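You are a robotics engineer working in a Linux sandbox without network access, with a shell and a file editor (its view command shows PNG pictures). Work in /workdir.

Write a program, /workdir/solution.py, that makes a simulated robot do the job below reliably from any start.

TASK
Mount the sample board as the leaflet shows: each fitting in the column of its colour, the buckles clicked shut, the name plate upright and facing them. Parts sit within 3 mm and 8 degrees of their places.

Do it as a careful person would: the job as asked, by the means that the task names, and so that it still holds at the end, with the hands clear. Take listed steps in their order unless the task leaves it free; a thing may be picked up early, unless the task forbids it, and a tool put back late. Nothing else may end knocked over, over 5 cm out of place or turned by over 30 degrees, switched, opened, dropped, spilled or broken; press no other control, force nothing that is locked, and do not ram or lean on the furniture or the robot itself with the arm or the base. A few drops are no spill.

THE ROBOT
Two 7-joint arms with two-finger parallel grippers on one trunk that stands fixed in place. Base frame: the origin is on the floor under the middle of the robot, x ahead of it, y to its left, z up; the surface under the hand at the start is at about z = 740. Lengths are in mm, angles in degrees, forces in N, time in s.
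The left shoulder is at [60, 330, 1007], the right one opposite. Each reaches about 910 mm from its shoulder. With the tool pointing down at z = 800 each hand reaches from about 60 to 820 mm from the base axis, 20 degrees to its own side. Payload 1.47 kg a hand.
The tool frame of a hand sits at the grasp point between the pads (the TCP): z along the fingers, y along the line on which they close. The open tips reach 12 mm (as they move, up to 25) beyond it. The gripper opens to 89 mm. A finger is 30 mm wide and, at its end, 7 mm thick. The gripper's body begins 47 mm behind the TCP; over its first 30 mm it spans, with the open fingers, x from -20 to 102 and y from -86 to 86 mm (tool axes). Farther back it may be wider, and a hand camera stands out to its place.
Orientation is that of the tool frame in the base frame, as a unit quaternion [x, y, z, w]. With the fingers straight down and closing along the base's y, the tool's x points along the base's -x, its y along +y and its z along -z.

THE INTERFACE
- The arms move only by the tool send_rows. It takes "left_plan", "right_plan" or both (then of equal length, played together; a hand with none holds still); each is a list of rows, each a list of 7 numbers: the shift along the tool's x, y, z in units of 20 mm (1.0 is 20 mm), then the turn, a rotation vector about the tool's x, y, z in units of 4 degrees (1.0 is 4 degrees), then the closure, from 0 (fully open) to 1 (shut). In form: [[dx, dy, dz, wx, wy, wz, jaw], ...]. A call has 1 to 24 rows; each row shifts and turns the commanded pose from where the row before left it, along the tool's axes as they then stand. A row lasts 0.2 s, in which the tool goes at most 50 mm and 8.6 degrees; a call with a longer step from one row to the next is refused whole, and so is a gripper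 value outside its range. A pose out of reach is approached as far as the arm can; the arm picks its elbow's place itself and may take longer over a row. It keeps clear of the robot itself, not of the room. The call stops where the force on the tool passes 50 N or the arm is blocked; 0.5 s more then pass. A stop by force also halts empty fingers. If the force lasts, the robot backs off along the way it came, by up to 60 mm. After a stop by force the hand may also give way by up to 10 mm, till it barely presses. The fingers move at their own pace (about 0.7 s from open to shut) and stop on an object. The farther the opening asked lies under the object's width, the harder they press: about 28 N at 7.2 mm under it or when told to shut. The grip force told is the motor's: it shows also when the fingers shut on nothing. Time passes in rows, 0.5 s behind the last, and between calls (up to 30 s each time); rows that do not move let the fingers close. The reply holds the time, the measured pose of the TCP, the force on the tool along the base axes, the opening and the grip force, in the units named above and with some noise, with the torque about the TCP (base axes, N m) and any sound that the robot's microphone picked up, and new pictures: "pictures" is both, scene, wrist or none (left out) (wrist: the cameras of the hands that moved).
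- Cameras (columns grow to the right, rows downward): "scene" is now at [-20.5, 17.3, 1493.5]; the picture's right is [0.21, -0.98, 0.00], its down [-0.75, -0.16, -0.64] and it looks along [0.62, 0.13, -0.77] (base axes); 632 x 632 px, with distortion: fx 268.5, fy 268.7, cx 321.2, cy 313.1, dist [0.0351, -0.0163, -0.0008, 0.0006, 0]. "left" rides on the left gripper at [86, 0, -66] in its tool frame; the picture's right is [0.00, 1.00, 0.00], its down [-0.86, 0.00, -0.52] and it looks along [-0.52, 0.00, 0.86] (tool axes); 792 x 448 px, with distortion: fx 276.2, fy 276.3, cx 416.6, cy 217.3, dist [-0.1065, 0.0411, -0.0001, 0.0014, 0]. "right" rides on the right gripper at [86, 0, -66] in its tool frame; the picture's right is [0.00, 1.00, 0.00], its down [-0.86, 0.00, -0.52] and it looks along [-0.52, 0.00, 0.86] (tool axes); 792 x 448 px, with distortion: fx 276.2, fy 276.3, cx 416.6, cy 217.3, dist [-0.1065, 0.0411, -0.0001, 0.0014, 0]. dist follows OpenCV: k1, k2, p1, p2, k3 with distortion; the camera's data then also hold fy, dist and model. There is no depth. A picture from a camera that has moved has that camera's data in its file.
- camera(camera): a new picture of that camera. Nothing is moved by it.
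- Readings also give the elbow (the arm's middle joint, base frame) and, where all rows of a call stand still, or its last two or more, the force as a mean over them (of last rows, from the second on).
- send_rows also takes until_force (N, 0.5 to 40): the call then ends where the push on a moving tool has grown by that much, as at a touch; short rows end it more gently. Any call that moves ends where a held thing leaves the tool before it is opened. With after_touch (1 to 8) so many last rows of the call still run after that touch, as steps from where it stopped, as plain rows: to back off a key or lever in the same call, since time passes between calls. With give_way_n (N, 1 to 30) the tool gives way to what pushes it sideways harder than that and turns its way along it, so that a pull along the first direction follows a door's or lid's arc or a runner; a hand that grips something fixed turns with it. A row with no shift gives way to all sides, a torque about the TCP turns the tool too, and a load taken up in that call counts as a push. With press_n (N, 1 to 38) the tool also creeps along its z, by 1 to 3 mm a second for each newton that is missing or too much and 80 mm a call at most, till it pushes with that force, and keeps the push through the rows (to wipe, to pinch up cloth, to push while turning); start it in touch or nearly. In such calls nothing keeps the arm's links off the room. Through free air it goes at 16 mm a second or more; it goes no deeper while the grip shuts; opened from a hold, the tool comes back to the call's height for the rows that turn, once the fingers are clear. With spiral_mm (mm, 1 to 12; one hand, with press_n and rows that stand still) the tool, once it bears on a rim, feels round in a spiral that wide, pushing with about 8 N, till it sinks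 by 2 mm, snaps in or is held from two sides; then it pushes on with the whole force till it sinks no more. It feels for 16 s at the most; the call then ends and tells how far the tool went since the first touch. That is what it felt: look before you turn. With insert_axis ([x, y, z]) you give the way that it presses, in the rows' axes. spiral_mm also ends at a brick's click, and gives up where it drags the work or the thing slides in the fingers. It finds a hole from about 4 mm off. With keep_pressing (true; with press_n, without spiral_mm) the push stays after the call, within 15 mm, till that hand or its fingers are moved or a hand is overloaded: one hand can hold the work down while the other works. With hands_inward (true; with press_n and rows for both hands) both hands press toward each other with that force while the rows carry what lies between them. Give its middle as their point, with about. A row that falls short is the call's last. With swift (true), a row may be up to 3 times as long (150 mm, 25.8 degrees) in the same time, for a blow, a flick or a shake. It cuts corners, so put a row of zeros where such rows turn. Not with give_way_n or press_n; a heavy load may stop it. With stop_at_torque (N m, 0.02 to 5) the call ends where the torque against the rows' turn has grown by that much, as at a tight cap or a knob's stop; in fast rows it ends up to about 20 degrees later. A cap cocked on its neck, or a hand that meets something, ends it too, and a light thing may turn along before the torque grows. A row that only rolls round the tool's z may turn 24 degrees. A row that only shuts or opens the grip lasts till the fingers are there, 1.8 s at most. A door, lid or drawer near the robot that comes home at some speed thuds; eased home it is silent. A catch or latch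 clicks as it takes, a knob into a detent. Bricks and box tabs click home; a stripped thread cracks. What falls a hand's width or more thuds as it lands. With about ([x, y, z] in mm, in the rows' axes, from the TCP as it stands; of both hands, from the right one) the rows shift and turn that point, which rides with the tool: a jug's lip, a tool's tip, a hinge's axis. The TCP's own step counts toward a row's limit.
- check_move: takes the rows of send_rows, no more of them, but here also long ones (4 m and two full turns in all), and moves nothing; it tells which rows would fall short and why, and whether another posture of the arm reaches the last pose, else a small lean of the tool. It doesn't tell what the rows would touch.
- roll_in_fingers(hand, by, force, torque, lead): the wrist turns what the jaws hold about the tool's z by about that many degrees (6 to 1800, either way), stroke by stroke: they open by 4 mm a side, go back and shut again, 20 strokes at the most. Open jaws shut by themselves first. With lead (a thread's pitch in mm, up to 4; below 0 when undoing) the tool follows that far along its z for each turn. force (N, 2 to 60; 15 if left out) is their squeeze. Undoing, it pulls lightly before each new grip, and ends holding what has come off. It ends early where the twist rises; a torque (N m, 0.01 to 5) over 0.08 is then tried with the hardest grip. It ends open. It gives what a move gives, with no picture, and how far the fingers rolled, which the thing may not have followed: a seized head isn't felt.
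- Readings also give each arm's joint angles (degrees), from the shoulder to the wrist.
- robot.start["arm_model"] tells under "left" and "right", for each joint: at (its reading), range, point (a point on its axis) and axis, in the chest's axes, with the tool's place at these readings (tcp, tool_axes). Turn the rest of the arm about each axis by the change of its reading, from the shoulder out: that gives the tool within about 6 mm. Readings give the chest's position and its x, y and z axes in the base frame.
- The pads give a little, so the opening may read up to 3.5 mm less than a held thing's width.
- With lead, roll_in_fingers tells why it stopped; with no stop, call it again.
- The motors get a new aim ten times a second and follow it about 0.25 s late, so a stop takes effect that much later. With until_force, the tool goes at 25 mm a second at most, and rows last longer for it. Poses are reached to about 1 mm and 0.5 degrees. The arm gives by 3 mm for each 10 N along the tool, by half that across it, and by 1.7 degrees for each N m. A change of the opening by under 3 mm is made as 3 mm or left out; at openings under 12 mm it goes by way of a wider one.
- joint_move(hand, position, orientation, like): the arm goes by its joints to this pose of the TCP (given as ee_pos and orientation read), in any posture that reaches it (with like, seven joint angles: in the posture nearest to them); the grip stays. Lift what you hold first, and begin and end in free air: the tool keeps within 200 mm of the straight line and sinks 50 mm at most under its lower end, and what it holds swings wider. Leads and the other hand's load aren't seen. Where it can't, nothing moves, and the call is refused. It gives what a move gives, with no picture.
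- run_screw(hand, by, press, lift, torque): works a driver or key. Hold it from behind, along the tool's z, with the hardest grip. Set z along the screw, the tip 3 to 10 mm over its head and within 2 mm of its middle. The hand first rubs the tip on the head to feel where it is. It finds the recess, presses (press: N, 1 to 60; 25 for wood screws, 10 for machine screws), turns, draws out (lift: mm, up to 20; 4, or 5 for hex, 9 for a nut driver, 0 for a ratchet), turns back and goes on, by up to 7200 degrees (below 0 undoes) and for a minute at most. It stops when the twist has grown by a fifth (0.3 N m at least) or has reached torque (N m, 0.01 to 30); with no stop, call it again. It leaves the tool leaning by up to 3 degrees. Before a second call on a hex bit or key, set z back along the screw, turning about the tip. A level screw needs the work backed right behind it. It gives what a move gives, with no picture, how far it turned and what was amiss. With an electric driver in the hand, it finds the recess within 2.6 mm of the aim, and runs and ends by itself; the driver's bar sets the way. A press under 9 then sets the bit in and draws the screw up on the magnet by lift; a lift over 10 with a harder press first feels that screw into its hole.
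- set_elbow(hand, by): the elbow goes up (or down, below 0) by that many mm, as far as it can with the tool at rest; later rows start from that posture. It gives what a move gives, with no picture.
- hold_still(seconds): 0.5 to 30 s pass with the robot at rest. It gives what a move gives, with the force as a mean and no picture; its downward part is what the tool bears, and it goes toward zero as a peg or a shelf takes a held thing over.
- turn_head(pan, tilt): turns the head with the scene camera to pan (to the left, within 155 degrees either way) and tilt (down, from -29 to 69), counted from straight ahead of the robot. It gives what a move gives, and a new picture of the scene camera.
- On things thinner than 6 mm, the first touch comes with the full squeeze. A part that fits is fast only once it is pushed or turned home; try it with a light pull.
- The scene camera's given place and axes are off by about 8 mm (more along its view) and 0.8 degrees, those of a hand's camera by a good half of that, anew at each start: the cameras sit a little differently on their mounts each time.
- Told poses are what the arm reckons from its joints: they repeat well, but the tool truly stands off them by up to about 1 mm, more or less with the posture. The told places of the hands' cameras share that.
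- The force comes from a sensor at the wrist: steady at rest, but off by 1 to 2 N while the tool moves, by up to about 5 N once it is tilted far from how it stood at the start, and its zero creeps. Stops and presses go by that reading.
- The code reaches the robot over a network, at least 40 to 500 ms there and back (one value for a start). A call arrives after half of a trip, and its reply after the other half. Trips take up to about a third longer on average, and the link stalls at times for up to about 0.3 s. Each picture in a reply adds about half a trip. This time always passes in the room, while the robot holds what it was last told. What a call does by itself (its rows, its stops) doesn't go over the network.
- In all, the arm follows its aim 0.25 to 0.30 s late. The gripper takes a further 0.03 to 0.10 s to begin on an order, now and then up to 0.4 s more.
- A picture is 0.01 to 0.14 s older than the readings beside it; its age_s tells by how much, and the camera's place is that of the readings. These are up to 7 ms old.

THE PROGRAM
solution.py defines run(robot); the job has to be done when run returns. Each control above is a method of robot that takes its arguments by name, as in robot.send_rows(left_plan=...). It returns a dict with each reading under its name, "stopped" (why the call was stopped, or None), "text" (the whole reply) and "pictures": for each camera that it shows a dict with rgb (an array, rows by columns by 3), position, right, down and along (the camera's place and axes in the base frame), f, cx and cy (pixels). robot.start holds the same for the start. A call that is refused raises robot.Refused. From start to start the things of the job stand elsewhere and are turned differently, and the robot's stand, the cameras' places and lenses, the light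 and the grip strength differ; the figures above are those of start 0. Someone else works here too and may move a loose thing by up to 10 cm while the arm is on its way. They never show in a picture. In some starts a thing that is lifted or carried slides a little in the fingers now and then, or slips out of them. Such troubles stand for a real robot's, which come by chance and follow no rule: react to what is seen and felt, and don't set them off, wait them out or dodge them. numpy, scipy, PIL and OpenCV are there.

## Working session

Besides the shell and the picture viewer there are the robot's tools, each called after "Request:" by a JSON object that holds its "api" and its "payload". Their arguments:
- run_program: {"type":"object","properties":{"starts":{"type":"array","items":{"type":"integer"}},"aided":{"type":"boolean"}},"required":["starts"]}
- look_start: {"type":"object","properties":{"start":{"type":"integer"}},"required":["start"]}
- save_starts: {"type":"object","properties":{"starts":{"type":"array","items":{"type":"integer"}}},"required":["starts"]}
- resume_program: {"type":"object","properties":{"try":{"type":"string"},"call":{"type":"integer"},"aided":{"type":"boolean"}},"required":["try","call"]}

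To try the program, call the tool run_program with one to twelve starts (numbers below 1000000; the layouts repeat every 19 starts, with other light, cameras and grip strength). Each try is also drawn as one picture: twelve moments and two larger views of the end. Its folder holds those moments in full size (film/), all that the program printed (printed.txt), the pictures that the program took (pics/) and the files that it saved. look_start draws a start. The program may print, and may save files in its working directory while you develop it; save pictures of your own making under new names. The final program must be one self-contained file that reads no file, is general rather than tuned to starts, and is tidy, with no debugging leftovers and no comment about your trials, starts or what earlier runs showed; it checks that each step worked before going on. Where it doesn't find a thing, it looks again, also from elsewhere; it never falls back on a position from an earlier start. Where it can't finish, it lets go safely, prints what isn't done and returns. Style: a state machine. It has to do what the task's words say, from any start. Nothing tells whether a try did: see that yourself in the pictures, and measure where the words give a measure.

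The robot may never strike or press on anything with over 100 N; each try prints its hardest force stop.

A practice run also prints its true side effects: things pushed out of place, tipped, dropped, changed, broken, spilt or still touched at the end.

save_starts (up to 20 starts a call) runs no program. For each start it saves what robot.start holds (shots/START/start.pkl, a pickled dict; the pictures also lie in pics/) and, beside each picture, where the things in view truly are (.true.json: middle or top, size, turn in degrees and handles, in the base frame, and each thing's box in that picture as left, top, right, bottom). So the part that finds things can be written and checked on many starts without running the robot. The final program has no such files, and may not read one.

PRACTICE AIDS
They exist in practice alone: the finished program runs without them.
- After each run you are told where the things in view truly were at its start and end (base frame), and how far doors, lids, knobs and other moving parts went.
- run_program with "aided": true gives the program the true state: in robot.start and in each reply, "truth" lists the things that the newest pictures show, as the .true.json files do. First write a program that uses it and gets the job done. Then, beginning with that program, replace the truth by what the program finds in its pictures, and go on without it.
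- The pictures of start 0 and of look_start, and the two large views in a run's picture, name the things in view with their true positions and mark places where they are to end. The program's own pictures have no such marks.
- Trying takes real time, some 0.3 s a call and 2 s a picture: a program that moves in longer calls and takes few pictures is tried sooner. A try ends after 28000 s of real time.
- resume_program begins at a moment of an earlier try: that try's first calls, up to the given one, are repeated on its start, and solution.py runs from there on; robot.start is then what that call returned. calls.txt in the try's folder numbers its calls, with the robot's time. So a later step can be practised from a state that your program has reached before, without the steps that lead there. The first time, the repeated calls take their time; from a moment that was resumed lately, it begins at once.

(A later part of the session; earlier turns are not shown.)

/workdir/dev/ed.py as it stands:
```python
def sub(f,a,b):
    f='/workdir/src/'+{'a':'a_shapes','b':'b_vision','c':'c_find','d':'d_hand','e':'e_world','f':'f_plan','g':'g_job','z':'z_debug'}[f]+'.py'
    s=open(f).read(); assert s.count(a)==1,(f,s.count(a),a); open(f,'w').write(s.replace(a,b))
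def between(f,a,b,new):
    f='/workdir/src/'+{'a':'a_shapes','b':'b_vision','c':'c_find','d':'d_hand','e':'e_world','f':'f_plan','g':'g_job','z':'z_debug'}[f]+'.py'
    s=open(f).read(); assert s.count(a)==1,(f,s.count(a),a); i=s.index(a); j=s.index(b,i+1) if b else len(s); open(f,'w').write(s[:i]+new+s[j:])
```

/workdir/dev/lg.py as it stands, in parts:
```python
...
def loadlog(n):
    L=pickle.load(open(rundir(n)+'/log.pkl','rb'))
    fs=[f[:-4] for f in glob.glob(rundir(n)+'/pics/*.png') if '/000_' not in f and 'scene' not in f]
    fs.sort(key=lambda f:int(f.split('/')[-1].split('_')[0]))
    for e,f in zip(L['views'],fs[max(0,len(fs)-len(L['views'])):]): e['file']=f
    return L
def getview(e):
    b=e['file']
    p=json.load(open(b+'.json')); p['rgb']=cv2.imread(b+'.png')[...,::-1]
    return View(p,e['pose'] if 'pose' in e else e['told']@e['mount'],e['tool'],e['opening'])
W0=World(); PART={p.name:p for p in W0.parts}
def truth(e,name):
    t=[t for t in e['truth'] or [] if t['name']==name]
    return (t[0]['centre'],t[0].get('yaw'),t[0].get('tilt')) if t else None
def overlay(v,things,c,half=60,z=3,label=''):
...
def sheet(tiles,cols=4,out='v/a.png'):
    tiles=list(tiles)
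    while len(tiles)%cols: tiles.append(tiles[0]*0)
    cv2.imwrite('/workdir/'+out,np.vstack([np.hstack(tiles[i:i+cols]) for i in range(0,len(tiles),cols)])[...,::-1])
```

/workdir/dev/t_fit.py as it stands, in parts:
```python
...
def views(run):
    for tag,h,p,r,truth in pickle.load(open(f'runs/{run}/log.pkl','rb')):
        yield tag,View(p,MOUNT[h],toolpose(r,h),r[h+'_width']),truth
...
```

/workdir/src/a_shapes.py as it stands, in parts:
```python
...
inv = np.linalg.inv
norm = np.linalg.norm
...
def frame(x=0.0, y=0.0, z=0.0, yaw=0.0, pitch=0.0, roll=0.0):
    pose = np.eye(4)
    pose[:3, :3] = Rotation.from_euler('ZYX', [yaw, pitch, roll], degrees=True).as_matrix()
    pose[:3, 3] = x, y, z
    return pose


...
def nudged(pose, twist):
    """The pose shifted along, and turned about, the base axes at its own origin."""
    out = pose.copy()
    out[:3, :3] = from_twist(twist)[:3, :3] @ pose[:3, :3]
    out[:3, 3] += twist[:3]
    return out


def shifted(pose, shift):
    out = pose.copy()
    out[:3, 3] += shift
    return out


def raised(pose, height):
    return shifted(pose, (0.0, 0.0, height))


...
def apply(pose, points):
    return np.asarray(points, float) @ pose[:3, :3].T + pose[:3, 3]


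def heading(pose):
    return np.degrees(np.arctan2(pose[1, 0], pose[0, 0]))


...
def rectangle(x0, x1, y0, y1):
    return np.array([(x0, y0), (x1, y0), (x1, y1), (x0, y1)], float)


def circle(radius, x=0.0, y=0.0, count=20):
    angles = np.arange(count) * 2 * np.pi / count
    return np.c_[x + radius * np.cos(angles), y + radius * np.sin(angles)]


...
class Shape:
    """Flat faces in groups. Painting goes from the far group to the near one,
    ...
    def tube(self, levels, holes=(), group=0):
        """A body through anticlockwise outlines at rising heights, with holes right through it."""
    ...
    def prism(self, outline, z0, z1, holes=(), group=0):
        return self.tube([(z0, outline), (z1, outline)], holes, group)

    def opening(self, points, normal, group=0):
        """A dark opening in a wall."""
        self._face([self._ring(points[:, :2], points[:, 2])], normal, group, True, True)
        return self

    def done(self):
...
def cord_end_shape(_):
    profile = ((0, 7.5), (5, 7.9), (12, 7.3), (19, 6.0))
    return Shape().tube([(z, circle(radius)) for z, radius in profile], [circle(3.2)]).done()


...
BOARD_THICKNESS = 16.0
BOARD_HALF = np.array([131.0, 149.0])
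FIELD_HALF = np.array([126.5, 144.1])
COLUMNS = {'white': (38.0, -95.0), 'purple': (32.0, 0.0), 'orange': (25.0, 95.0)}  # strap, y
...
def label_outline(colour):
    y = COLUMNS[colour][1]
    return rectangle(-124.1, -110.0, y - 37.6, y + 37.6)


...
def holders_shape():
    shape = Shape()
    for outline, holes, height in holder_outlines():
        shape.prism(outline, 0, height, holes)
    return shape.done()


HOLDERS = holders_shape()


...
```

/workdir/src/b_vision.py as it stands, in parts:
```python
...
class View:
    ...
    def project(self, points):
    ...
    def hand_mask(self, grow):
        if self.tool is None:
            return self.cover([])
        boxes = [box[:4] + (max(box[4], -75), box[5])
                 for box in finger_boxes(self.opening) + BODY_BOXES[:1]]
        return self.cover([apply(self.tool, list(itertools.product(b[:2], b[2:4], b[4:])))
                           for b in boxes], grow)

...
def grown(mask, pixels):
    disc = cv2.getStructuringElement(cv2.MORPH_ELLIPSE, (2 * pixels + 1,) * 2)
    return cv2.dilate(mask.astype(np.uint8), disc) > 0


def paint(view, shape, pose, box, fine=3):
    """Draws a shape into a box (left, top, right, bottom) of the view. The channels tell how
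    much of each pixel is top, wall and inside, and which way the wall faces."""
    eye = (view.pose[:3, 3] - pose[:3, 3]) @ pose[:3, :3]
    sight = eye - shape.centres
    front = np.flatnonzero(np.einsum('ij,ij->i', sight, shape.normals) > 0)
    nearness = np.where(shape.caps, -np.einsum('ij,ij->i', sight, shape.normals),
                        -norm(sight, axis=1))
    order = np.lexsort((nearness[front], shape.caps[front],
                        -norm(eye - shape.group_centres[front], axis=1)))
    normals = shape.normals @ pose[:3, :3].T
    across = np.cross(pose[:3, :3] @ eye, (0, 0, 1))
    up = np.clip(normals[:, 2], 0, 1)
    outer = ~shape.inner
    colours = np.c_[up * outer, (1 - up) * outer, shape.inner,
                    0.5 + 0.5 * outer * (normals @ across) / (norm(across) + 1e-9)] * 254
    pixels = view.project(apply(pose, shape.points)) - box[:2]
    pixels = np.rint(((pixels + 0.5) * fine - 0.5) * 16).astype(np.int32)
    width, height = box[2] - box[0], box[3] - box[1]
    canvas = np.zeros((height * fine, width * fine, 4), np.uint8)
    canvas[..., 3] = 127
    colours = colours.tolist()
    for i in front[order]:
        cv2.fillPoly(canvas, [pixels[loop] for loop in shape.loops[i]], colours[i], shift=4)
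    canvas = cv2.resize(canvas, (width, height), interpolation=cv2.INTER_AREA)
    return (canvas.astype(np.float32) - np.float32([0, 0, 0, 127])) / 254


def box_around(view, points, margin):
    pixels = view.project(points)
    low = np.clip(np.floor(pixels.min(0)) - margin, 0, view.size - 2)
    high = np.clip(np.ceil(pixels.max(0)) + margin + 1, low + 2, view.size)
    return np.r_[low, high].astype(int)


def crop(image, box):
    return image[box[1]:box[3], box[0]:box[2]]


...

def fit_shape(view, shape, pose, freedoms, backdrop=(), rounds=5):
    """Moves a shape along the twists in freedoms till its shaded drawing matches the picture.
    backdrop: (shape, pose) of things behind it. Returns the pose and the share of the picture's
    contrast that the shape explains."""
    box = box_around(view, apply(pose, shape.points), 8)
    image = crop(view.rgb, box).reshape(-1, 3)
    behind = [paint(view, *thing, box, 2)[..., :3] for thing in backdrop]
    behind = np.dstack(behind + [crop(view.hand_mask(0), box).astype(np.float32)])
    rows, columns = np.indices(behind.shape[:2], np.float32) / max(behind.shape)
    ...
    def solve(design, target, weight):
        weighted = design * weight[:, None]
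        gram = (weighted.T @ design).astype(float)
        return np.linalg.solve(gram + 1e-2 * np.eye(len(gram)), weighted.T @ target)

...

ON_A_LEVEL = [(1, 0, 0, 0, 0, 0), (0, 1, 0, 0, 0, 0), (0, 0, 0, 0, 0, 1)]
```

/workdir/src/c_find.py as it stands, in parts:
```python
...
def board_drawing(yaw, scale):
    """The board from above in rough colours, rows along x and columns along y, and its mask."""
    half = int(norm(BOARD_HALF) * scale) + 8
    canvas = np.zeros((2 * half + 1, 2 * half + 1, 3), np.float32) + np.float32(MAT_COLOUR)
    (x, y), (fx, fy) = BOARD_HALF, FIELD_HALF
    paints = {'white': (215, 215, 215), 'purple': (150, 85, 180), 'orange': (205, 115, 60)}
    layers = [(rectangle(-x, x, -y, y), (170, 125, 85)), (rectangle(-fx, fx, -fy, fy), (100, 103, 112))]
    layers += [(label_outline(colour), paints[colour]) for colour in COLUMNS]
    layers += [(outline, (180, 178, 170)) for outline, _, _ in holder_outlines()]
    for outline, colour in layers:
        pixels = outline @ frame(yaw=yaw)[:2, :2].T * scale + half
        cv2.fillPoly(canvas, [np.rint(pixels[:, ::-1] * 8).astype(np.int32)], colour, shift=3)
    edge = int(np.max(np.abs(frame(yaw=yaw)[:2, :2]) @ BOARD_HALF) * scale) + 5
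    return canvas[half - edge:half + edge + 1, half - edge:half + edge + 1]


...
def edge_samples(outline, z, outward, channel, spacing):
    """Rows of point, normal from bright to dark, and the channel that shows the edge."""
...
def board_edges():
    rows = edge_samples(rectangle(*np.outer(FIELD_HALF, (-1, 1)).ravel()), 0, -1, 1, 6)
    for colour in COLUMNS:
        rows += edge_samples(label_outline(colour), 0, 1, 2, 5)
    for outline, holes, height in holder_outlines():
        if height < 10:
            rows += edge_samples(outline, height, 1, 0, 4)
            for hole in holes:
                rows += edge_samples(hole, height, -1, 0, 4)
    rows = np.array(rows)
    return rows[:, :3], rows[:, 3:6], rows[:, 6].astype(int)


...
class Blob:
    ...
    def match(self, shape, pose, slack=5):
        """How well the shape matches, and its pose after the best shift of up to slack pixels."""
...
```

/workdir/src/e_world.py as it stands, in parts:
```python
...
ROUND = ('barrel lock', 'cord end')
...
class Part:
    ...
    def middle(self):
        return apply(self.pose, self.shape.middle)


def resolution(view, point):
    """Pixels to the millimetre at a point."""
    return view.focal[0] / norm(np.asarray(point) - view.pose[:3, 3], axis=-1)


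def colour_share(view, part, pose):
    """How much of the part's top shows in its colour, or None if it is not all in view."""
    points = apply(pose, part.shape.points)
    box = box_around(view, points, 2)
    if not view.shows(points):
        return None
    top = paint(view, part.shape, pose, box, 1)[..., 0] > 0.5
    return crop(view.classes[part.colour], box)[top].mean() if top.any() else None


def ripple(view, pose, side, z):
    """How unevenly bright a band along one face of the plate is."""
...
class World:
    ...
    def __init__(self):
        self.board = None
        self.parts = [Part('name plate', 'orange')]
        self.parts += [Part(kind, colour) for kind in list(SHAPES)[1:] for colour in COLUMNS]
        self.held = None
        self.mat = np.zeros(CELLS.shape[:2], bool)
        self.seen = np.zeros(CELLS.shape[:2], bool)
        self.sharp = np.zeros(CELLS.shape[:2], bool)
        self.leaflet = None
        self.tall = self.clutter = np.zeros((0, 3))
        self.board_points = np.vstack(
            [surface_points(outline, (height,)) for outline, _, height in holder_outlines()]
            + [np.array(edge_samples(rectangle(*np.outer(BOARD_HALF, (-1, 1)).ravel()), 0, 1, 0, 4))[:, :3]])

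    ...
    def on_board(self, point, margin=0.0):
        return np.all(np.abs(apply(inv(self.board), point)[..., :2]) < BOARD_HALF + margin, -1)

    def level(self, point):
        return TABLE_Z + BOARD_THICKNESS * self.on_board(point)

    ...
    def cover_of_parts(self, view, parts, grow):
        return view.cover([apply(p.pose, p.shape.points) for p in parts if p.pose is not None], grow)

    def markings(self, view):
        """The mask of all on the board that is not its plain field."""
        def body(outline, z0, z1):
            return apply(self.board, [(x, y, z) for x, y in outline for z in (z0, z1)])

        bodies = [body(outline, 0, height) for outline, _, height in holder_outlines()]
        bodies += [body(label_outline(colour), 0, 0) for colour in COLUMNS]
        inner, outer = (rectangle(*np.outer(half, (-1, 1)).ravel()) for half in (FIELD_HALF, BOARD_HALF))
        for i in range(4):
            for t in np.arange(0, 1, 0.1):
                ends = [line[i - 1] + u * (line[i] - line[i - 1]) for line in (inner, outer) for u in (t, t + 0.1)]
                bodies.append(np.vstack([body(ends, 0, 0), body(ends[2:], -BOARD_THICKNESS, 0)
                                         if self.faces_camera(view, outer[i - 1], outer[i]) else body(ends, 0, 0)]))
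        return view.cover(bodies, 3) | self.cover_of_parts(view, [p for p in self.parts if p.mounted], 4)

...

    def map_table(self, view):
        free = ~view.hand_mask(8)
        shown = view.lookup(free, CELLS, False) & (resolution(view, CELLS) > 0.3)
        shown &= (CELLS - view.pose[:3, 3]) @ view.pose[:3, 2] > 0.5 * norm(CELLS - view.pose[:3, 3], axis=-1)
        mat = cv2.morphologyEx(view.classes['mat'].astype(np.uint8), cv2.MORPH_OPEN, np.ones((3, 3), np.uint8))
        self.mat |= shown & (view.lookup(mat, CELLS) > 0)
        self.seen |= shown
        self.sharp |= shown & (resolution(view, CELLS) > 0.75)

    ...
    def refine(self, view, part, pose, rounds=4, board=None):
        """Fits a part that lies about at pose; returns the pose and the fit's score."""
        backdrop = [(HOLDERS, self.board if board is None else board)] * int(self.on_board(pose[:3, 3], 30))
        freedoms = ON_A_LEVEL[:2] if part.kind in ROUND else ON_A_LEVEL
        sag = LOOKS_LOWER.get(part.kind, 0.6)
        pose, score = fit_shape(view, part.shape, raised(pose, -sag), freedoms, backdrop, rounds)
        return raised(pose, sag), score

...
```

View /workdir/v/a.png

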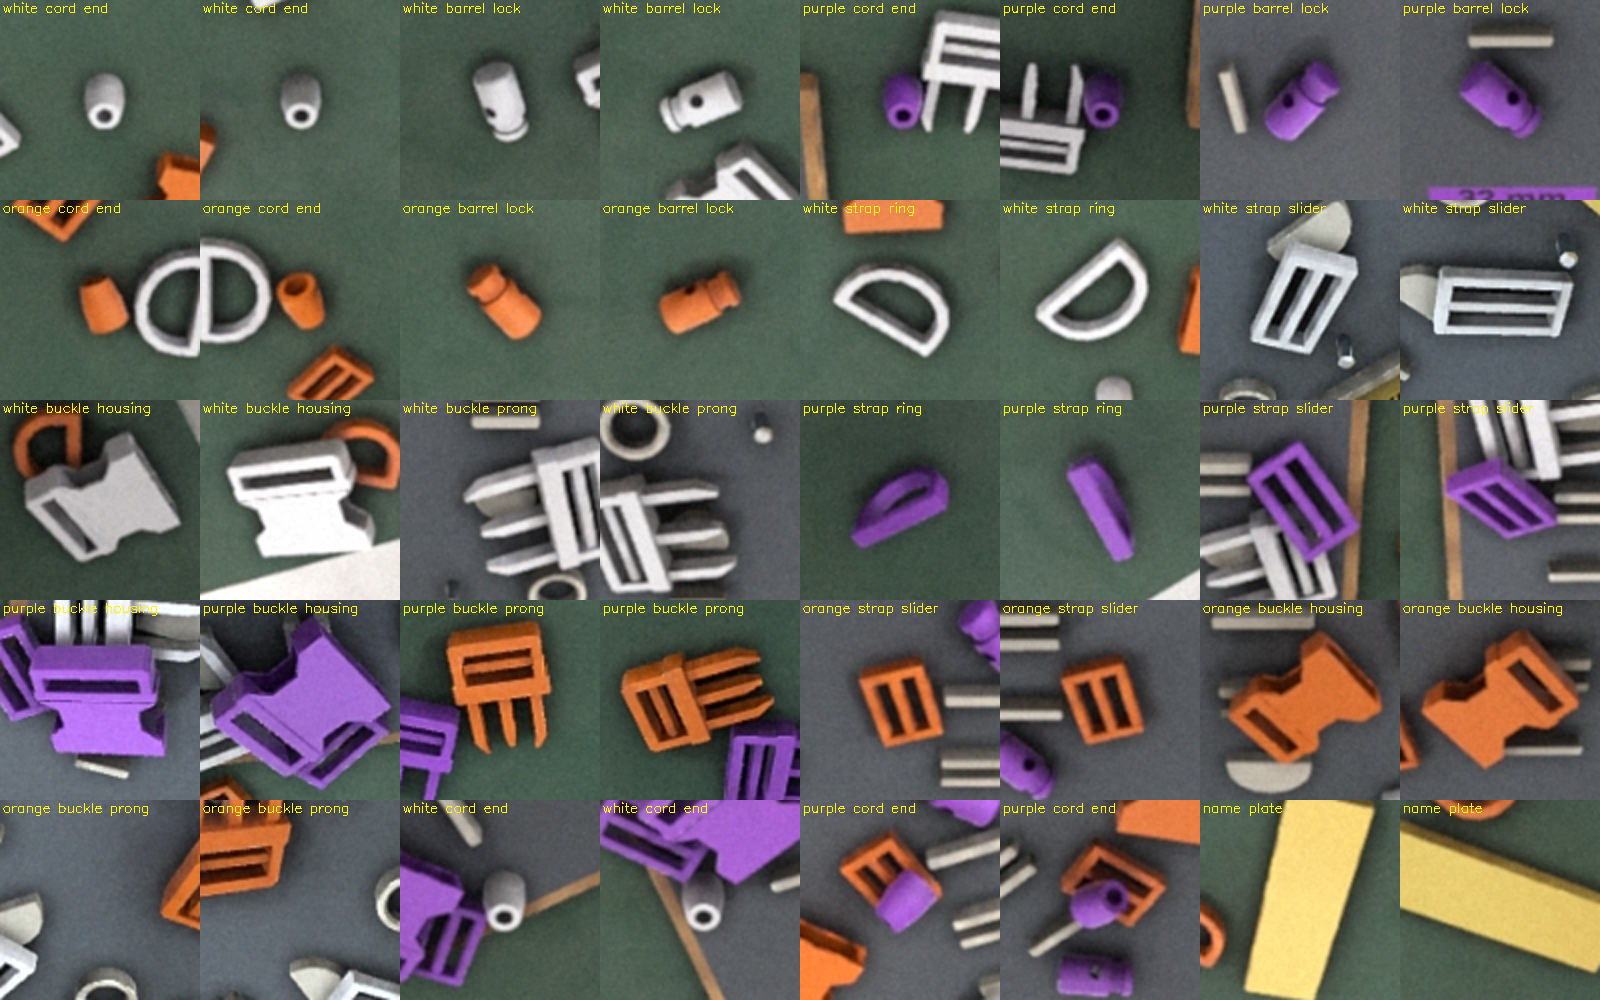

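```bash
cd /workdir && cat > /tmp/e.py <<'E'
exec(open('/workdir/dev/ed.py').read())
# ---- board pieces
sub('a',"""HOLDERS = holders_shape()
""",'''def slab(outline, z0, z1):
    """A flat body, its sides cut into short pieces so that they can bend with a lens."""
    pieces = np.linspace(outline, np.roll(outline, -1, 0), 10, endpoint=False, axis=1)
    return Shape().prism(pieces.reshape(-1, 2), z0, z1).done()


HOLDERS = holders_shape()
BOARD_OUTLINE = rectangle(*np.outer(BOARD_HALF, (-1, 1)).ravel())
FIELD_OUTLINE = rectangle(*np.outer(FIELD_HALF, (-1, 1)).ravel())
BOARD_PIECES = ([(slab(BOARD_OUTLINE, -BOARD_THICKNESS, 0), 'orange'), (slab(FIELD_OUTLINE, -0.1, 0), 'field')]
                + [(slab(label_outline(colour), 0, 0.1), colour) for colour in COLUMNS]
                + [(HOLDERS, 'white')])  # from the bottom up, with the colours they pass for
''')
sub('a',"""    return Shape().tube([(z, circle(radius)) for z, radius in profile], [circle(3.2)]).done()
""","""    shape = Shape().tube([(z, circle(radius)) for z, radius in profile], [circle(3.2)])
    return shape.opening(np.c_[circle(5.0), np.full(20, -0.01)], (0, 0, -1)).done()
""")
sub('c',"rows = edge_samples(rectangle(*np.outer(FIELD_HALF, (-1, 1)).ravel()), 0, -1, 1, 6)","rows = edge_samples(FIELD_OUTLINE, 0, -1, 1, 6)")
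sub('c',"""    (x, y), (fx, fy) = BOARD_HALF, FIELD_HALF
""","")
sub('c',"[(rectangle(-x, x, -y, y), (170, 125, 85)), (rectangle(-fx, fx, -fy, fy), (100, 103, 112))]","[(BOARD_OUTLINE, (170, 125, 85)), (FIELD_OUTLINE, (100, 103, 112))]")
sub('e',"edge_samples(rectangle(*np.outer(BOARD_HALF, (-1, 1)).ravel()), 0, 1, 0, 4)","edge_samples(BOARD_OUTLINE, 0, 1, 0, 4)")
# ---- multi-view fit
between('b',"def fit_shape(view, shape, pose","ON_A_LEVEL =",'''def regress(design, target, weight):
    """The weighted least-squares factors of the design's columns."""
    weighted = design * weight[:, None]
    gram = (weighted.T @ design).astype(float)
    return np.linalg.solve(gram + 1e-2 * np.eye(len(gram)), weighted.T @ target)


class Patch:
    """The piece of a view round a shape, with the layers of the known things (shape, pose) behind."""

    def __init__(self, view, shape, pose, backdrop):
        self.view, self.shape = view, shape
        self.box = box_around(view, apply(pose, shape.points), 8)
        self.image = crop(view.rgb, self.box).reshape(-1, 3)
        behind = crop(view.hand_mask(0), self.box).astype(np.float32)[..., None]
        for thing in backdrop:
            layers = paint(view, *thing, self.box, 2)[..., :3]
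            behind = np.dstack([behind * (1 - layers.sum(2, keepdims=True)), layers])
        rows, columns = np.indices(behind.shape[:2], np.float32) / max(behind.shape[:2])
        self.behind = np.dstack([behind[..., behind.any((0, 1))], np.ones_like(rows), rows, columns])

    def basis(self, pose, blur):
        layers = paint(self.view, self.shape, pose, self.box)
        solid = layers[..., :3].sum(2)
        ground = np.dstack([self.behind, cv2.GaussianBlur(solid, (0, 0), 3)]) * (1 - solid[..., None])
        stack = cv2.GaussianBlur(np.dstack([layers, ground]), (0, 0), blur)
        return stack.reshape(len(self.image), -1), solid

    def compare(self, pose, blur):
        """Colours the layers so that they match the picture. Returns the share of the picture's
        contrast that the shape explains."""
        self.design, solid = self.basis(pose, blur)
        near = grown(solid > 0.5, 5).ravel().astype(np.float32)
        miss = norm(self.image - self.design @ regress(self.design, self.image, near), axis=1)
        scale = max(2.5 * np.median(miss[near > 0]), 25.0) if near.any() else 25.0
        self.weight = near / (1 + (miss / scale) ** 2).astype(np.float32)
        self.colours = regress(self.design, self.image, self.weight)
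        self.rest = self.image - self.design @ self.colours
        behind = self.behind.reshape(len(self.image), -1)
        without = self.image - behind @ regress(behind, self.image, self.weight)
        return 1 - (self.weight @ (self.rest ** 2).sum(1) + 1) / (self.weight @ (without ** 2).sum(1) + 1)

    def equations(self, pose, steps, blur):
        """The normal equations for how much of each step would better the match."""
        self.compare(pose, blur)
        slopes = np.stack([(self.basis(nudged(pose, s), blur)[0] - self.basis(nudged(pose, -s), blur)[0])
                           @ self.colours / 2 for s in steps], -1)
        for k in range(len(steps)):
            slopes[..., k] -= self.design @ regress(self.design, slopes[..., k], self.weight)
        return np.einsum('p,pck,pcl->kl', self.weight, slopes, np.dstack([slopes, self.rest]), optimize=True)


def fit_shape(views, shape, pose, freedoms, backdrop=(), rounds=5):
    """Moves a shape along the twists in freedoms till its shaded drawings match the pictures.
    Returns the pose and the share of the pictures' contrast that the shape explains."""
    def pixel_step(twist):
        moved = [views[0].project(apply(nudged(pose, twist * k), shape.points[::3])) for k in (0, 0.01)]
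        return 0.007 / (norm(moved[1] - moved[0], axis=1).max() + 1e-4)

    patches = [Patch(view, shape, pose, backdrop) for view in views]
    steps = np.array([twist * pixel_step(twist) for twist in np.array(freedoms, float)])
    for turn in range(rounds):
        system = sum(patch.equations(pose, steps, 1.3 if turn < 2 else 0.9) for patch in patches)
        gram, pull = system[:, :-1], system[:, -1]
        amounts = np.linalg.solve(gram + np.eye(len(steps)) * (1e-3 * np.trace(gram) + 1), pull)
        pose = nudged(pose, np.clip(amounts, -3, 3) @ steps)
    return pose, np.mean([patch.compare(pose, 0.9) for patch in patches])


''')
sub('e',"fit_shape(view, part.shape, raised(pose, -sag)","fit_shape([view], part.shape, raised(pose, -sag)")
open('/workdir/src/c_find.py','a').write('''

def drawn(view, things, colours):
    """The mask of where those of the things (shape, pose, colour) show that have these colours.
    Later things hide earlier ones."""
    mask = np.zeros(view.rgb.shape[:2], bool)
    for shape, pose, colour in things:
        box = box_around(view, apply(pose, shape.points), 1)
        crop(mask, box)[paint(view, shape, pose, box, 1)[..., :3].sum(2) > 0.5] = colour in colours
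    return mask


def evidence(view, colour, scenery):
    """How much each pixel speaks for the top, the wall and the inside of a thing of this colour
    that is not in the known scenery."""
    classes = view.classes
    top = wall = np.where(classes[colour], 1.0, -1.0)
    if colour == 'white':
        grey = ~(classes['mat'] | grown(classes['orange'] | classes['purple'], 1))
        wall = np.where(classes['white'], 0.8, np.where(grown(drawn(view, scenery, ['field']), 2), -0.15, 0.6))
        wall = np.where(grey, wall, -1.0)
    weights = np.dstack([top, wall, 0.4 * wall]).astype(np.float32)
    known = grown(drawn(view, scenery, [colour]), 2)
    weights[known] = np.minimum(weights[known], 0)
    weights[view.hand_mask(3)] = 0
    return weights


def support(views, weights, shape, pose):
    """How many square millimetres of the pictures' evidence speak for a shape in this pose."""
    total = 0.0
    for view, weight in zip(views, weights):
        box = box_around(view, apply(pose, shape.points), 2)
        total += ((paint(view, shape, pose, box, 2)[..., :3] * crop(weight, box)).sum()
                  / resolution(view, pose[:3, 3]) ** 2)
    return total / len(views)


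def guess_poses(views, weights, shape, turns, spot, level):
    """For each of the turns, the support and the pose at the place near spot that has the most."""
    steps = np.arange(-30, 30.1, 1.5)
    places = np.stack(np.meshgrid(spot[0] + steps, spot[1] + steps, level + np.arange(3, 60, 1.5)), -1)
    places = places.reshape(-1, 3)
    centre = np.array([spot[0], spot[1], level + 12])
    boxes = [box_around(view, centre + 80 * np.vstack([np.eye(3), -np.eye(3)])[[0, 1, 3, 4]], 20) for view in views]
    pixels = [view.project(places) - view.project(centre) for view in views]
    guesses = []
    for turn in turns:
        pose = shifted(turn, centre - apply(turn, shape.middle))
        points = apply(pose, shape.points)
        lift = places[:, 2] - centre[2] + points[:, 2].min() - level
        total = np.where(lift < -1.5, -np.inf, -0.5 * lift)
        for view, weight, box, offsets in zip(views, weights, boxes, pixels):
            own = box_around(view, points, 1)
            own = np.r_[np.maximum(own[:2], box[:2]), np.minimum(own[2:], box[2:])]
            layers = np.ascontiguousarray(paint(view, shape, pose, own, 2)[..., :3])
            scores = cv2.matchTemplate(crop(weight, box), layers, cv2.TM_CCORR)
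            column, row = np.clip(np.rint(offsets + own[:2] - box[:2]), 0, np.array(scores.shape[::-1]) - 1).astype(int).T
            total += scores[row, column] / resolution(view, centre) ** 2 / len(views)
        best = np.argmax(total)
        guesses.append((total[best], shifted(pose, places[best] - centre)))
    return sorted(guesses, key=lambda guess: -guess[0])
''')
s=open('/workdir/src/e_world.py').read()
blk=s[s.index("def resolution(view, point):"):s.index("def colour_share")]
sub('e',blk,'')
sub('b',"def paint(view, shape",blk+"def paint(view, shape")
between('e',"    def markings(self, view):","    def map_table",'''    def scenery(self, parts):
        """The board and those of these parts whose poses are known, as (shape, pose, colour)."""
        known = sorted((p for p in parts if p.pose is not None), key=lambda p: p.middle[2])
        return ([(shape, self.board, colour) for shape, colour in BOARD_PIECES]
                + [(p.shape, p.pose, p.colour) for p in known])

    def markings(self, view):
        """The mask of all on the board that is not its plain field."""
        return (grown(drawn(view, self.scenery([]), COLUMNS), 3)
                | self.cover_of_parts(view, [p for p in self.parts if p.mounted], 4))

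''')
E
python /tmp/e.py && cat > dev/tfind.py <<'E'
exec(open('/workdir/dev/lg.py').read())
def turns_for(kind):
    if kind in ROUND: rests=[(0,0,[0]),(180,0,[0])]+[(p,0,range(0,360,20)) for p in (45,90,135)]
    elif kind=='name plate': rests=[(0,0,range(0,180,10)),(90,0,range(0,180,10)),(0,90,range(0,180,20))]
    else: rests=[(p,r,range(0,360,15)) for p,r in ((0,0),(90,0),(-90,0),(0,90))]
    return [frame(yaw=y,pitch=p,roll=r) for p,r,ys in rests for y in ys]
def pin(w,views,part,spot):
    sc=w.scenery([p for p in w.parts if p is not part])
    weights=[evidence(v,part.colour,sc) for v in views]
    t0=time.time()
    g=guess_poses(views,weights,part.shape,turns_for(part.kind),spot,w.level(spot)); t1=time.time()
    near=[(s,p) for s,p,_ in sc if norm(apply(p,s.points)[:,:2]-spot[:2],axis=1).min()<70 or (s is sc[1][0] and w.on_board(spot,60))]
    out=[]; done=[]
    for s,pose in g:
        pts=apply(pose,part.shape.points)
        if any(np.mean(np.min(norm(pts[:,None]-d[None],axis=-1),1))<0.5 for d in done): continue
        done.append(pts)
        p2,sc2=fit_shape(views,part.shape,pose,np.eye(6),near,6)
        out.append((s,support(views,weights,part.shape,p2),sc2,p2,pose))
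        if len(out)==4: break
    return out,weights,(t1-t0,time.time()-t1)
if __name__=='__main__':
  L=loadlog(sys.argv[1]); w=W0; tiles=[]; found={}
  for name,c,a,b in L['drops']:
    es=L['views'][a:b]; views=[getview(e) for e in es]; w.board=es[0]['board']
    for p in w.parts:
        p.pose,p.mounted=es[0]['parts'][p.name]
        if p.pose is None: p.pose=found.get(p.name)
    part=PART[name]
    out,weights,ts=pin(w,views,part,c+(3,-2,0))
    print(name,truth(es[-1],name),np.round(ts,1))
    for s,s2,sc,p,p0 in out: print('    %.0f %.0f %.3f'%(s,s2,sc),apply(p,part.shape.middle),'tilt %.0f az %.0f yaw %.0f'%(np.degrees(np.arccos(p[2,2])),np.degrees(np.arctan2(p[1,2],p[0,2])),heading(p)))
    best=max(out,key=lambda o:o[2]*o[1])[3]; found[name]=best
    for v in views[:2]: tiles.append(overlay(v,[(part.shape,best)],v.project(apply(best,part.shape.middle)),50,2,name))
  sheet(tiles,8)
E
python dev/tfind.py 15
```

```text
white cord end ([459.0, 424.0, 749.0], 86.0, 0) [1.  0.5]
    183 211 0.978 [458.82 424.41 749.09] tilt 1 az -30 yaw -5
    122 139 0.883 [458.7  424.55 747.2 ] tilt 180 az -81 yaw -176
    97 101 0.754 [458.29 424.1  748.42] tilt 95 az -159 yaw -33
    90 95 0.772 [459.03 424.88 751.05] tilt 54 az 29 yaw 20
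white barrel lock ([369.0, 430.0, 748.0], 26.0, 90) [1.  0.5]
    370 399 0.977 [368.82 430.5  747.99] tilt 91 az 116 yaw 12
    355 391 0.938 [369.08 429.98 748.09] tilt 86 az -63 yaw -5
    288 397 0.974 [368.82 430.48 748.02] tilt 91 az 115 yaw 22
    287 385 0.936 [369.06 429.95 747.94] tilt 86 az -67 yaw -36
purple cord end ([314.0, 305.0, 749.0], 1.0, 0) [1.  0.5]
    212 221 0.882 [314.29 304.1  749.15] tilt 6 az 100 yaw 2
    182 196 0.586 [314.77 304.19 751.06] tilt 58 az -7 yaw -10
    181 194 0.641 [313.43 305.   748.69] tilt 84 az -2 yaw -39
    180 189 0.666 [312.5  305.16 748.54] tilt 98 az 171 yaw 58
purple barrel lock ([381.0, 124.0, 764.0], 134.0, 90) [1.  0.6]
    437 476 0.928 [381.   124.05 763.71] tilt 91 az -136 yaw 24
    426 481 0.879 [381.47 124.52 763.72] tilt 87 az 44 yaw -1
    365 475 0.875 [381.21 124.53 763.39] tilt 87 az 46 yaw -20
    362 473 0.926 [380.9  124.03 763.55] tilt 91 az -134 yaw -19
orange cord end ([515.0, 355.0, 747.0], 19.0, 101) [1.  0.5]
    295 293 0.961 [515.3  354.83 747.26] tilt 100 az -100 yaw 89
    284 301 0.931 [515.29 356.05 747.39] tilt 71 az 85 yaw 66
    274 294 0.961 [515.3  354.95 747.38] tilt 101 az -101 yaw 23
    274 300 0.931 [515.24 356.11 747.53] tilt 73 az 88 yaw 99
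orange barrel lock ([590.0, 578.0, 748.0], -151.0, 90) [1.  0.6]
    449 486 0.959 [589.78 578.16 748.09] tilt 90 az -61 yaw -161
    443 455 0.912 [589.48 578.66 748.03] tilt 90 az 119 yaw -156
    361 484 0.950 [589.63 578.17 747.93] tilt 88 az -64 yaw 16
    359 450 0.906 [589.45 578.61 747.99] tilt 90 az 115 yaw -156
white strap ring ([444.0, 474.0, 744.0], -126.0, 0) [1.8 0.7]
    499 642 0.986 [443.78 474.74 743.32] tilt 0 az -146 yaw -35
    456 640 0.986 [443.71 474.66 743.31] tilt 0 az -80 yaw -36
    295 629 0.980 [443.85 475.03 743.41] tilt 1 az -55 yaw -33
    226 608 0.971 [443.32 474.33 743.36] tilt 1 az 103 yaw -40
white strap slider ([500.0, 102.0, 764.0], -59.0, 9) [1.6 0.8]
    276 402 0.960 [499.8  101.85 763.31] tilt 9 az -44 yaw 31
    88 394 0.948 [499.4  102.54 763.44] tilt 7 az -41 yaw 32
    58 6 0.341 [504.15 105.21 766.03] tilt 98 az 32 yaw 168
    40 16 0.423 [502.98 102.55 768.52] tilt 78 az 25 yaw 59
white buckle housing ([278.0, 628.0, 752.0], -92.0, 90) [1.6 1.1]
    948 1265 0.982 [278.14 628.11 751.71] tilt 14 az 86 yaw -2
    832 1236 0.968 [278.18 628.21 751.9 ] tilt 11 az 82 yaw -4
    692 870 0.730 [277.25 628.41 751.63] tilt 14 az 94 yaw 180
    665 807 0.664 [277.67 627.79 752.47] tilt 14 az 89 yaw -91
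white buckle prong None [1.9 1.2]
    692 1011 0.957 [485.71 230.04 765.34] tilt 9 az 105 yaw -76
    387 981 0.941 [485.97 230.2  765.57] tilt 7 az 107 yaw -77
    364 930 0.900 [485.1  229.96 765.67] tilt 6 az 107 yaw -73
    364 358 0.268 [483.09 240.98 778.62] tilt 95 az -67 yaw -98
purple strap ring ([302.0, 362.0, 754.0], 167.0, 90) [1.5 0.6]
    477 487 0.959 [302.04 361.9  752.54] tilt 89 az 77 yaw 163
    373 349 0.768 [302.2  361.51 755.02] tilt 91 az -104 yaw -32
    320 489 0.959 [302.06 361.91 752.52] tilt 89 az 78 yaw 164
    307 493 0.957 [302.17 361.93 752.45] tilt 89 az 77 yaw 159
purple strap slider ([450.0, 247.0, 769.0], -143.0, 23) [1.8 0.9]
    508 678 0.913 [450.36 247.26 767.69] tilt 20 az 174 yaw 123
    406 681 0.918 [450.34 247.23 767.6 ] tilt 20 az 174 yaw 123
    391 357 0.232 [452.1  248.52 765.98] tilt 87 az 127 yaw 64
    379 465 0.324 [449.1  248.3  767.96] tilt 76 az 148 yaw 85
purple buckle housing ([449.0, 230.0, 773.0], -63.0, 98) [1.8 1.6]
    833 930 0.934 [449.38 230.18 773.14] tilt 12 az 157 yaw 28
    746 770 0.588 [449.34 229.87 772.77] tilt 11 az 157 yaw -151
    708 697 0.484 [444.76 232.2  775.88] tilt 8 az -151 yaw 119
    654 906 0.911 [449.38 230.03 773.29] tilt 10 az 163 yaw 26
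purple buckle prong None [1.8 1.1]
    429 486 0.185 [ 571.15 -312.14  755.84] tilt 8 az -128 yaw 8
    427 638 0.136 [ 566.89 -313.77  749.53] tilt 9 az -61 yaw 78
    427 611 0.107 [ 566.98 -314.96  748.53] tilt 5 az -68 yaw 61
    411 551 0.125 [ 567.93 -311.88  747.14] tilt 3 az -74 yaw 41
orange strap slider ([411.0, 90.0, 760.0], 16.0, 0) [1.8 0.7]
    548 604 0.941 [411.51  89.98 759.54] tilt 0 az -179 yaw 107
    451 608 0.942 [411.53  89.97 759.5 ] tilt 1 az 157 yaw 107
    422 602 0.942 [411.49  89.93 759.56] tilt 0 az 143 yaw 106
    331 608 0.918 [411.31  90.04 759.69] tilt 2 az -103 yaw 110
orange buckle housing ([438.0, 40.0, 771.0], -140.0, 90) [2.  1.2]
    1383 1497 0.964 [438.17  40.14 770.18] tilt 0 az 143 yaw -49
    1316 1377 0.734 [437.81  40.91 770.4 ] tilt 1 az -111 yaw 131
    1241 1497 0.964 [438.17  40.15 770.15] tilt 0 az 136 yaw -50
    1229 1368 0.727 [437.41  40.95 770.2 ] tilt 1 az -96 yaw 128
orange buckle prong None [2.1 1.5]
    256 309 0.102 [485.42 184.54 770.55] tilt 8 az -2 yaw -107
    252 219 0.037 [492.97 182.57 767.56] tilt 7 az -8 yaw -74
    241 217 0.033 [489.   183.74 769.31] tilt 1 az 45 yaw -89
    234 283 0.124 [482.43 184.15 771.71] tilt 5 az -26 yaw -121
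white cord end ([411.0, 253.0, 765.0], 44.0, 0) [1.  0.6]
    98 118 0.919 [410.71 253.01 765.22] tilt 2 az 8 yaw -3
    65 72 0.720 [410.57 253.47 763.88] tilt 178 az -155 yaw -172
    56 67 0.628 [411.16 254.49 765.27] tilt 101 az 66 yaw -101
    55 58 0.561 [410.83 253.76 767.6 ] tilt 54 az -126 yaw -124
purple cord end ([415.0, 93.0, 772.0], -15.0, 55) [1.  0.6]
    266 283 0.932 [415.16  93.68 772.72] tilt 58 az -75 yaw -81
    259 285 0.929 [415.17  93.66 772.72] tilt 57 az -74 yaw -61
    242 282 0.932 [415.04  93.86 772.54] tilt 60 az -75 yaw -110
    238 283 0.930 [415.13  93.72 772.69] tilt 58 az -75 yaw -85
name plate ([301.0, 551.0, 745.0], -13.0, 90) [0.8 1.5]
    2838 3181 0.988 [301.02 551.63 744.73] tilt 91 az 78 yaw -105
    2440 3190 0.988 [301.   551.35 744.62] tilt 90 az 78 yaw 104
    2104 3042 0.973 [300.8  551.58 744.15] tilt 89 az 81 yaw 48
    1762 2827 0.916 [301.17 551.13 744.16] tilt 85 az 72 yaw 86
```

View /workdir/v/a.png

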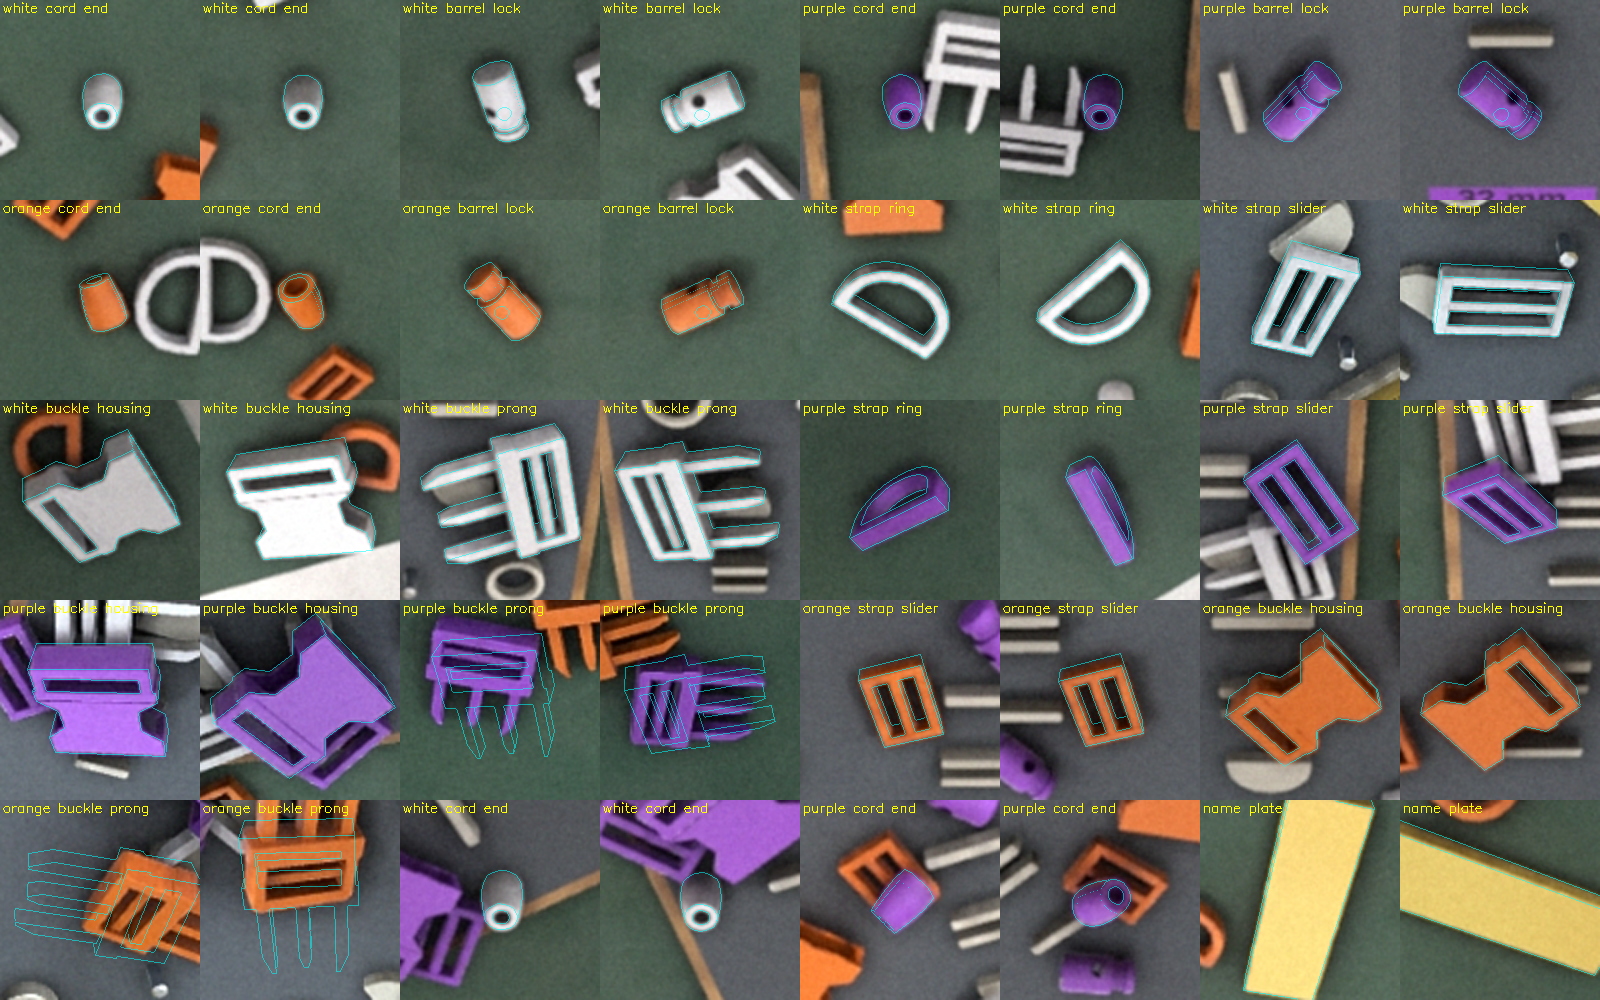

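```bash
cd /workdir && cat > /tmp/t.py <<'E'
exec(open('/workdir/dev/lg.py').read())
S=pickle.load(open('shots/0/start.pkl','rb')); print(S['arm_model']['left']['range'])
tiles=[]
for r in ('12.1','13.3','13.4','13.5','13.6'):
    L=loadlog(r)
    for e in L['views']:
        p=e['parts']['name plate'][0]
        if e['part']=='name plate' and p is not None and e['state'] in('find_front','approach','verify') and e['call']<90:
            v=getview(e); W0.board=e['board']; p,sc=W0.refine(v,PART['name plate'],p,5)
            side=np.sign(apply(inv(p),v.pose[:3,3])[0])
            face=apply(p,[(5*side,y,z) for y,z in rectangle(-44,44,12,28)]); area=abs(cv2.contourArea(np.float32(v.project(face))))
            if area>500:
                print(r,e['call'],e['state'],round(area),'%.2f'%sc,np.array([ripple(v,p,side,z) for z in (20.5,11.5,9,7)])*100)
                if ripple(v,p,side,20.5)>0.05: tiles.append(overlay(v,[],v.project(apply(p,(0,0,16))),80,2,r))
sheet(tiles[:8],4)
E
python /tmp/t.py
```

```text
[[-175.0, 175.0], [-116.0, 118.0], [-175.0, 175.0], [-3.0, 181.0], [-175.0, 175.0], [-95.0, 178.0], [-175.0, 175.0]]
12.1 61 find_front 1410 0.97 [0.37 0.46 0.3  0.38]
13.3 54 find_front 728 0.94 [0.23 0.2  0.22 0.28]
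13.3 60 find_front 792 0.91 [0.25 0.31 0.3  0.27]
13.3 66 find_front 775 0.92 [0.32 0.35 0.37 0.38]
13.3 72 find_front 802 0.91 [0.55 0.36 0.41 0.49]
13.3 78 find_front 778 0.94 [0.28 0.22 0.25 0.24]
13.3 84 find_front 720 0.95 [0.43 0.32 0.35 0.43]
13.4 80 verify 1797 0.49 [21.16  0.79  0.7   0.66]
13.5 57 find_front 1474 0.95 [19.05  0.3   0.29  0.32]
13.5 77 verify 1820 0.44 [20.49  0.56  0.53  0.49]
13.6 57 find_front 1357 0.97 [18.2   1.11  1.37  1.25]
13.6 77 verify 1666 0.73 [0.63 0.94 1.49 1.51]
```

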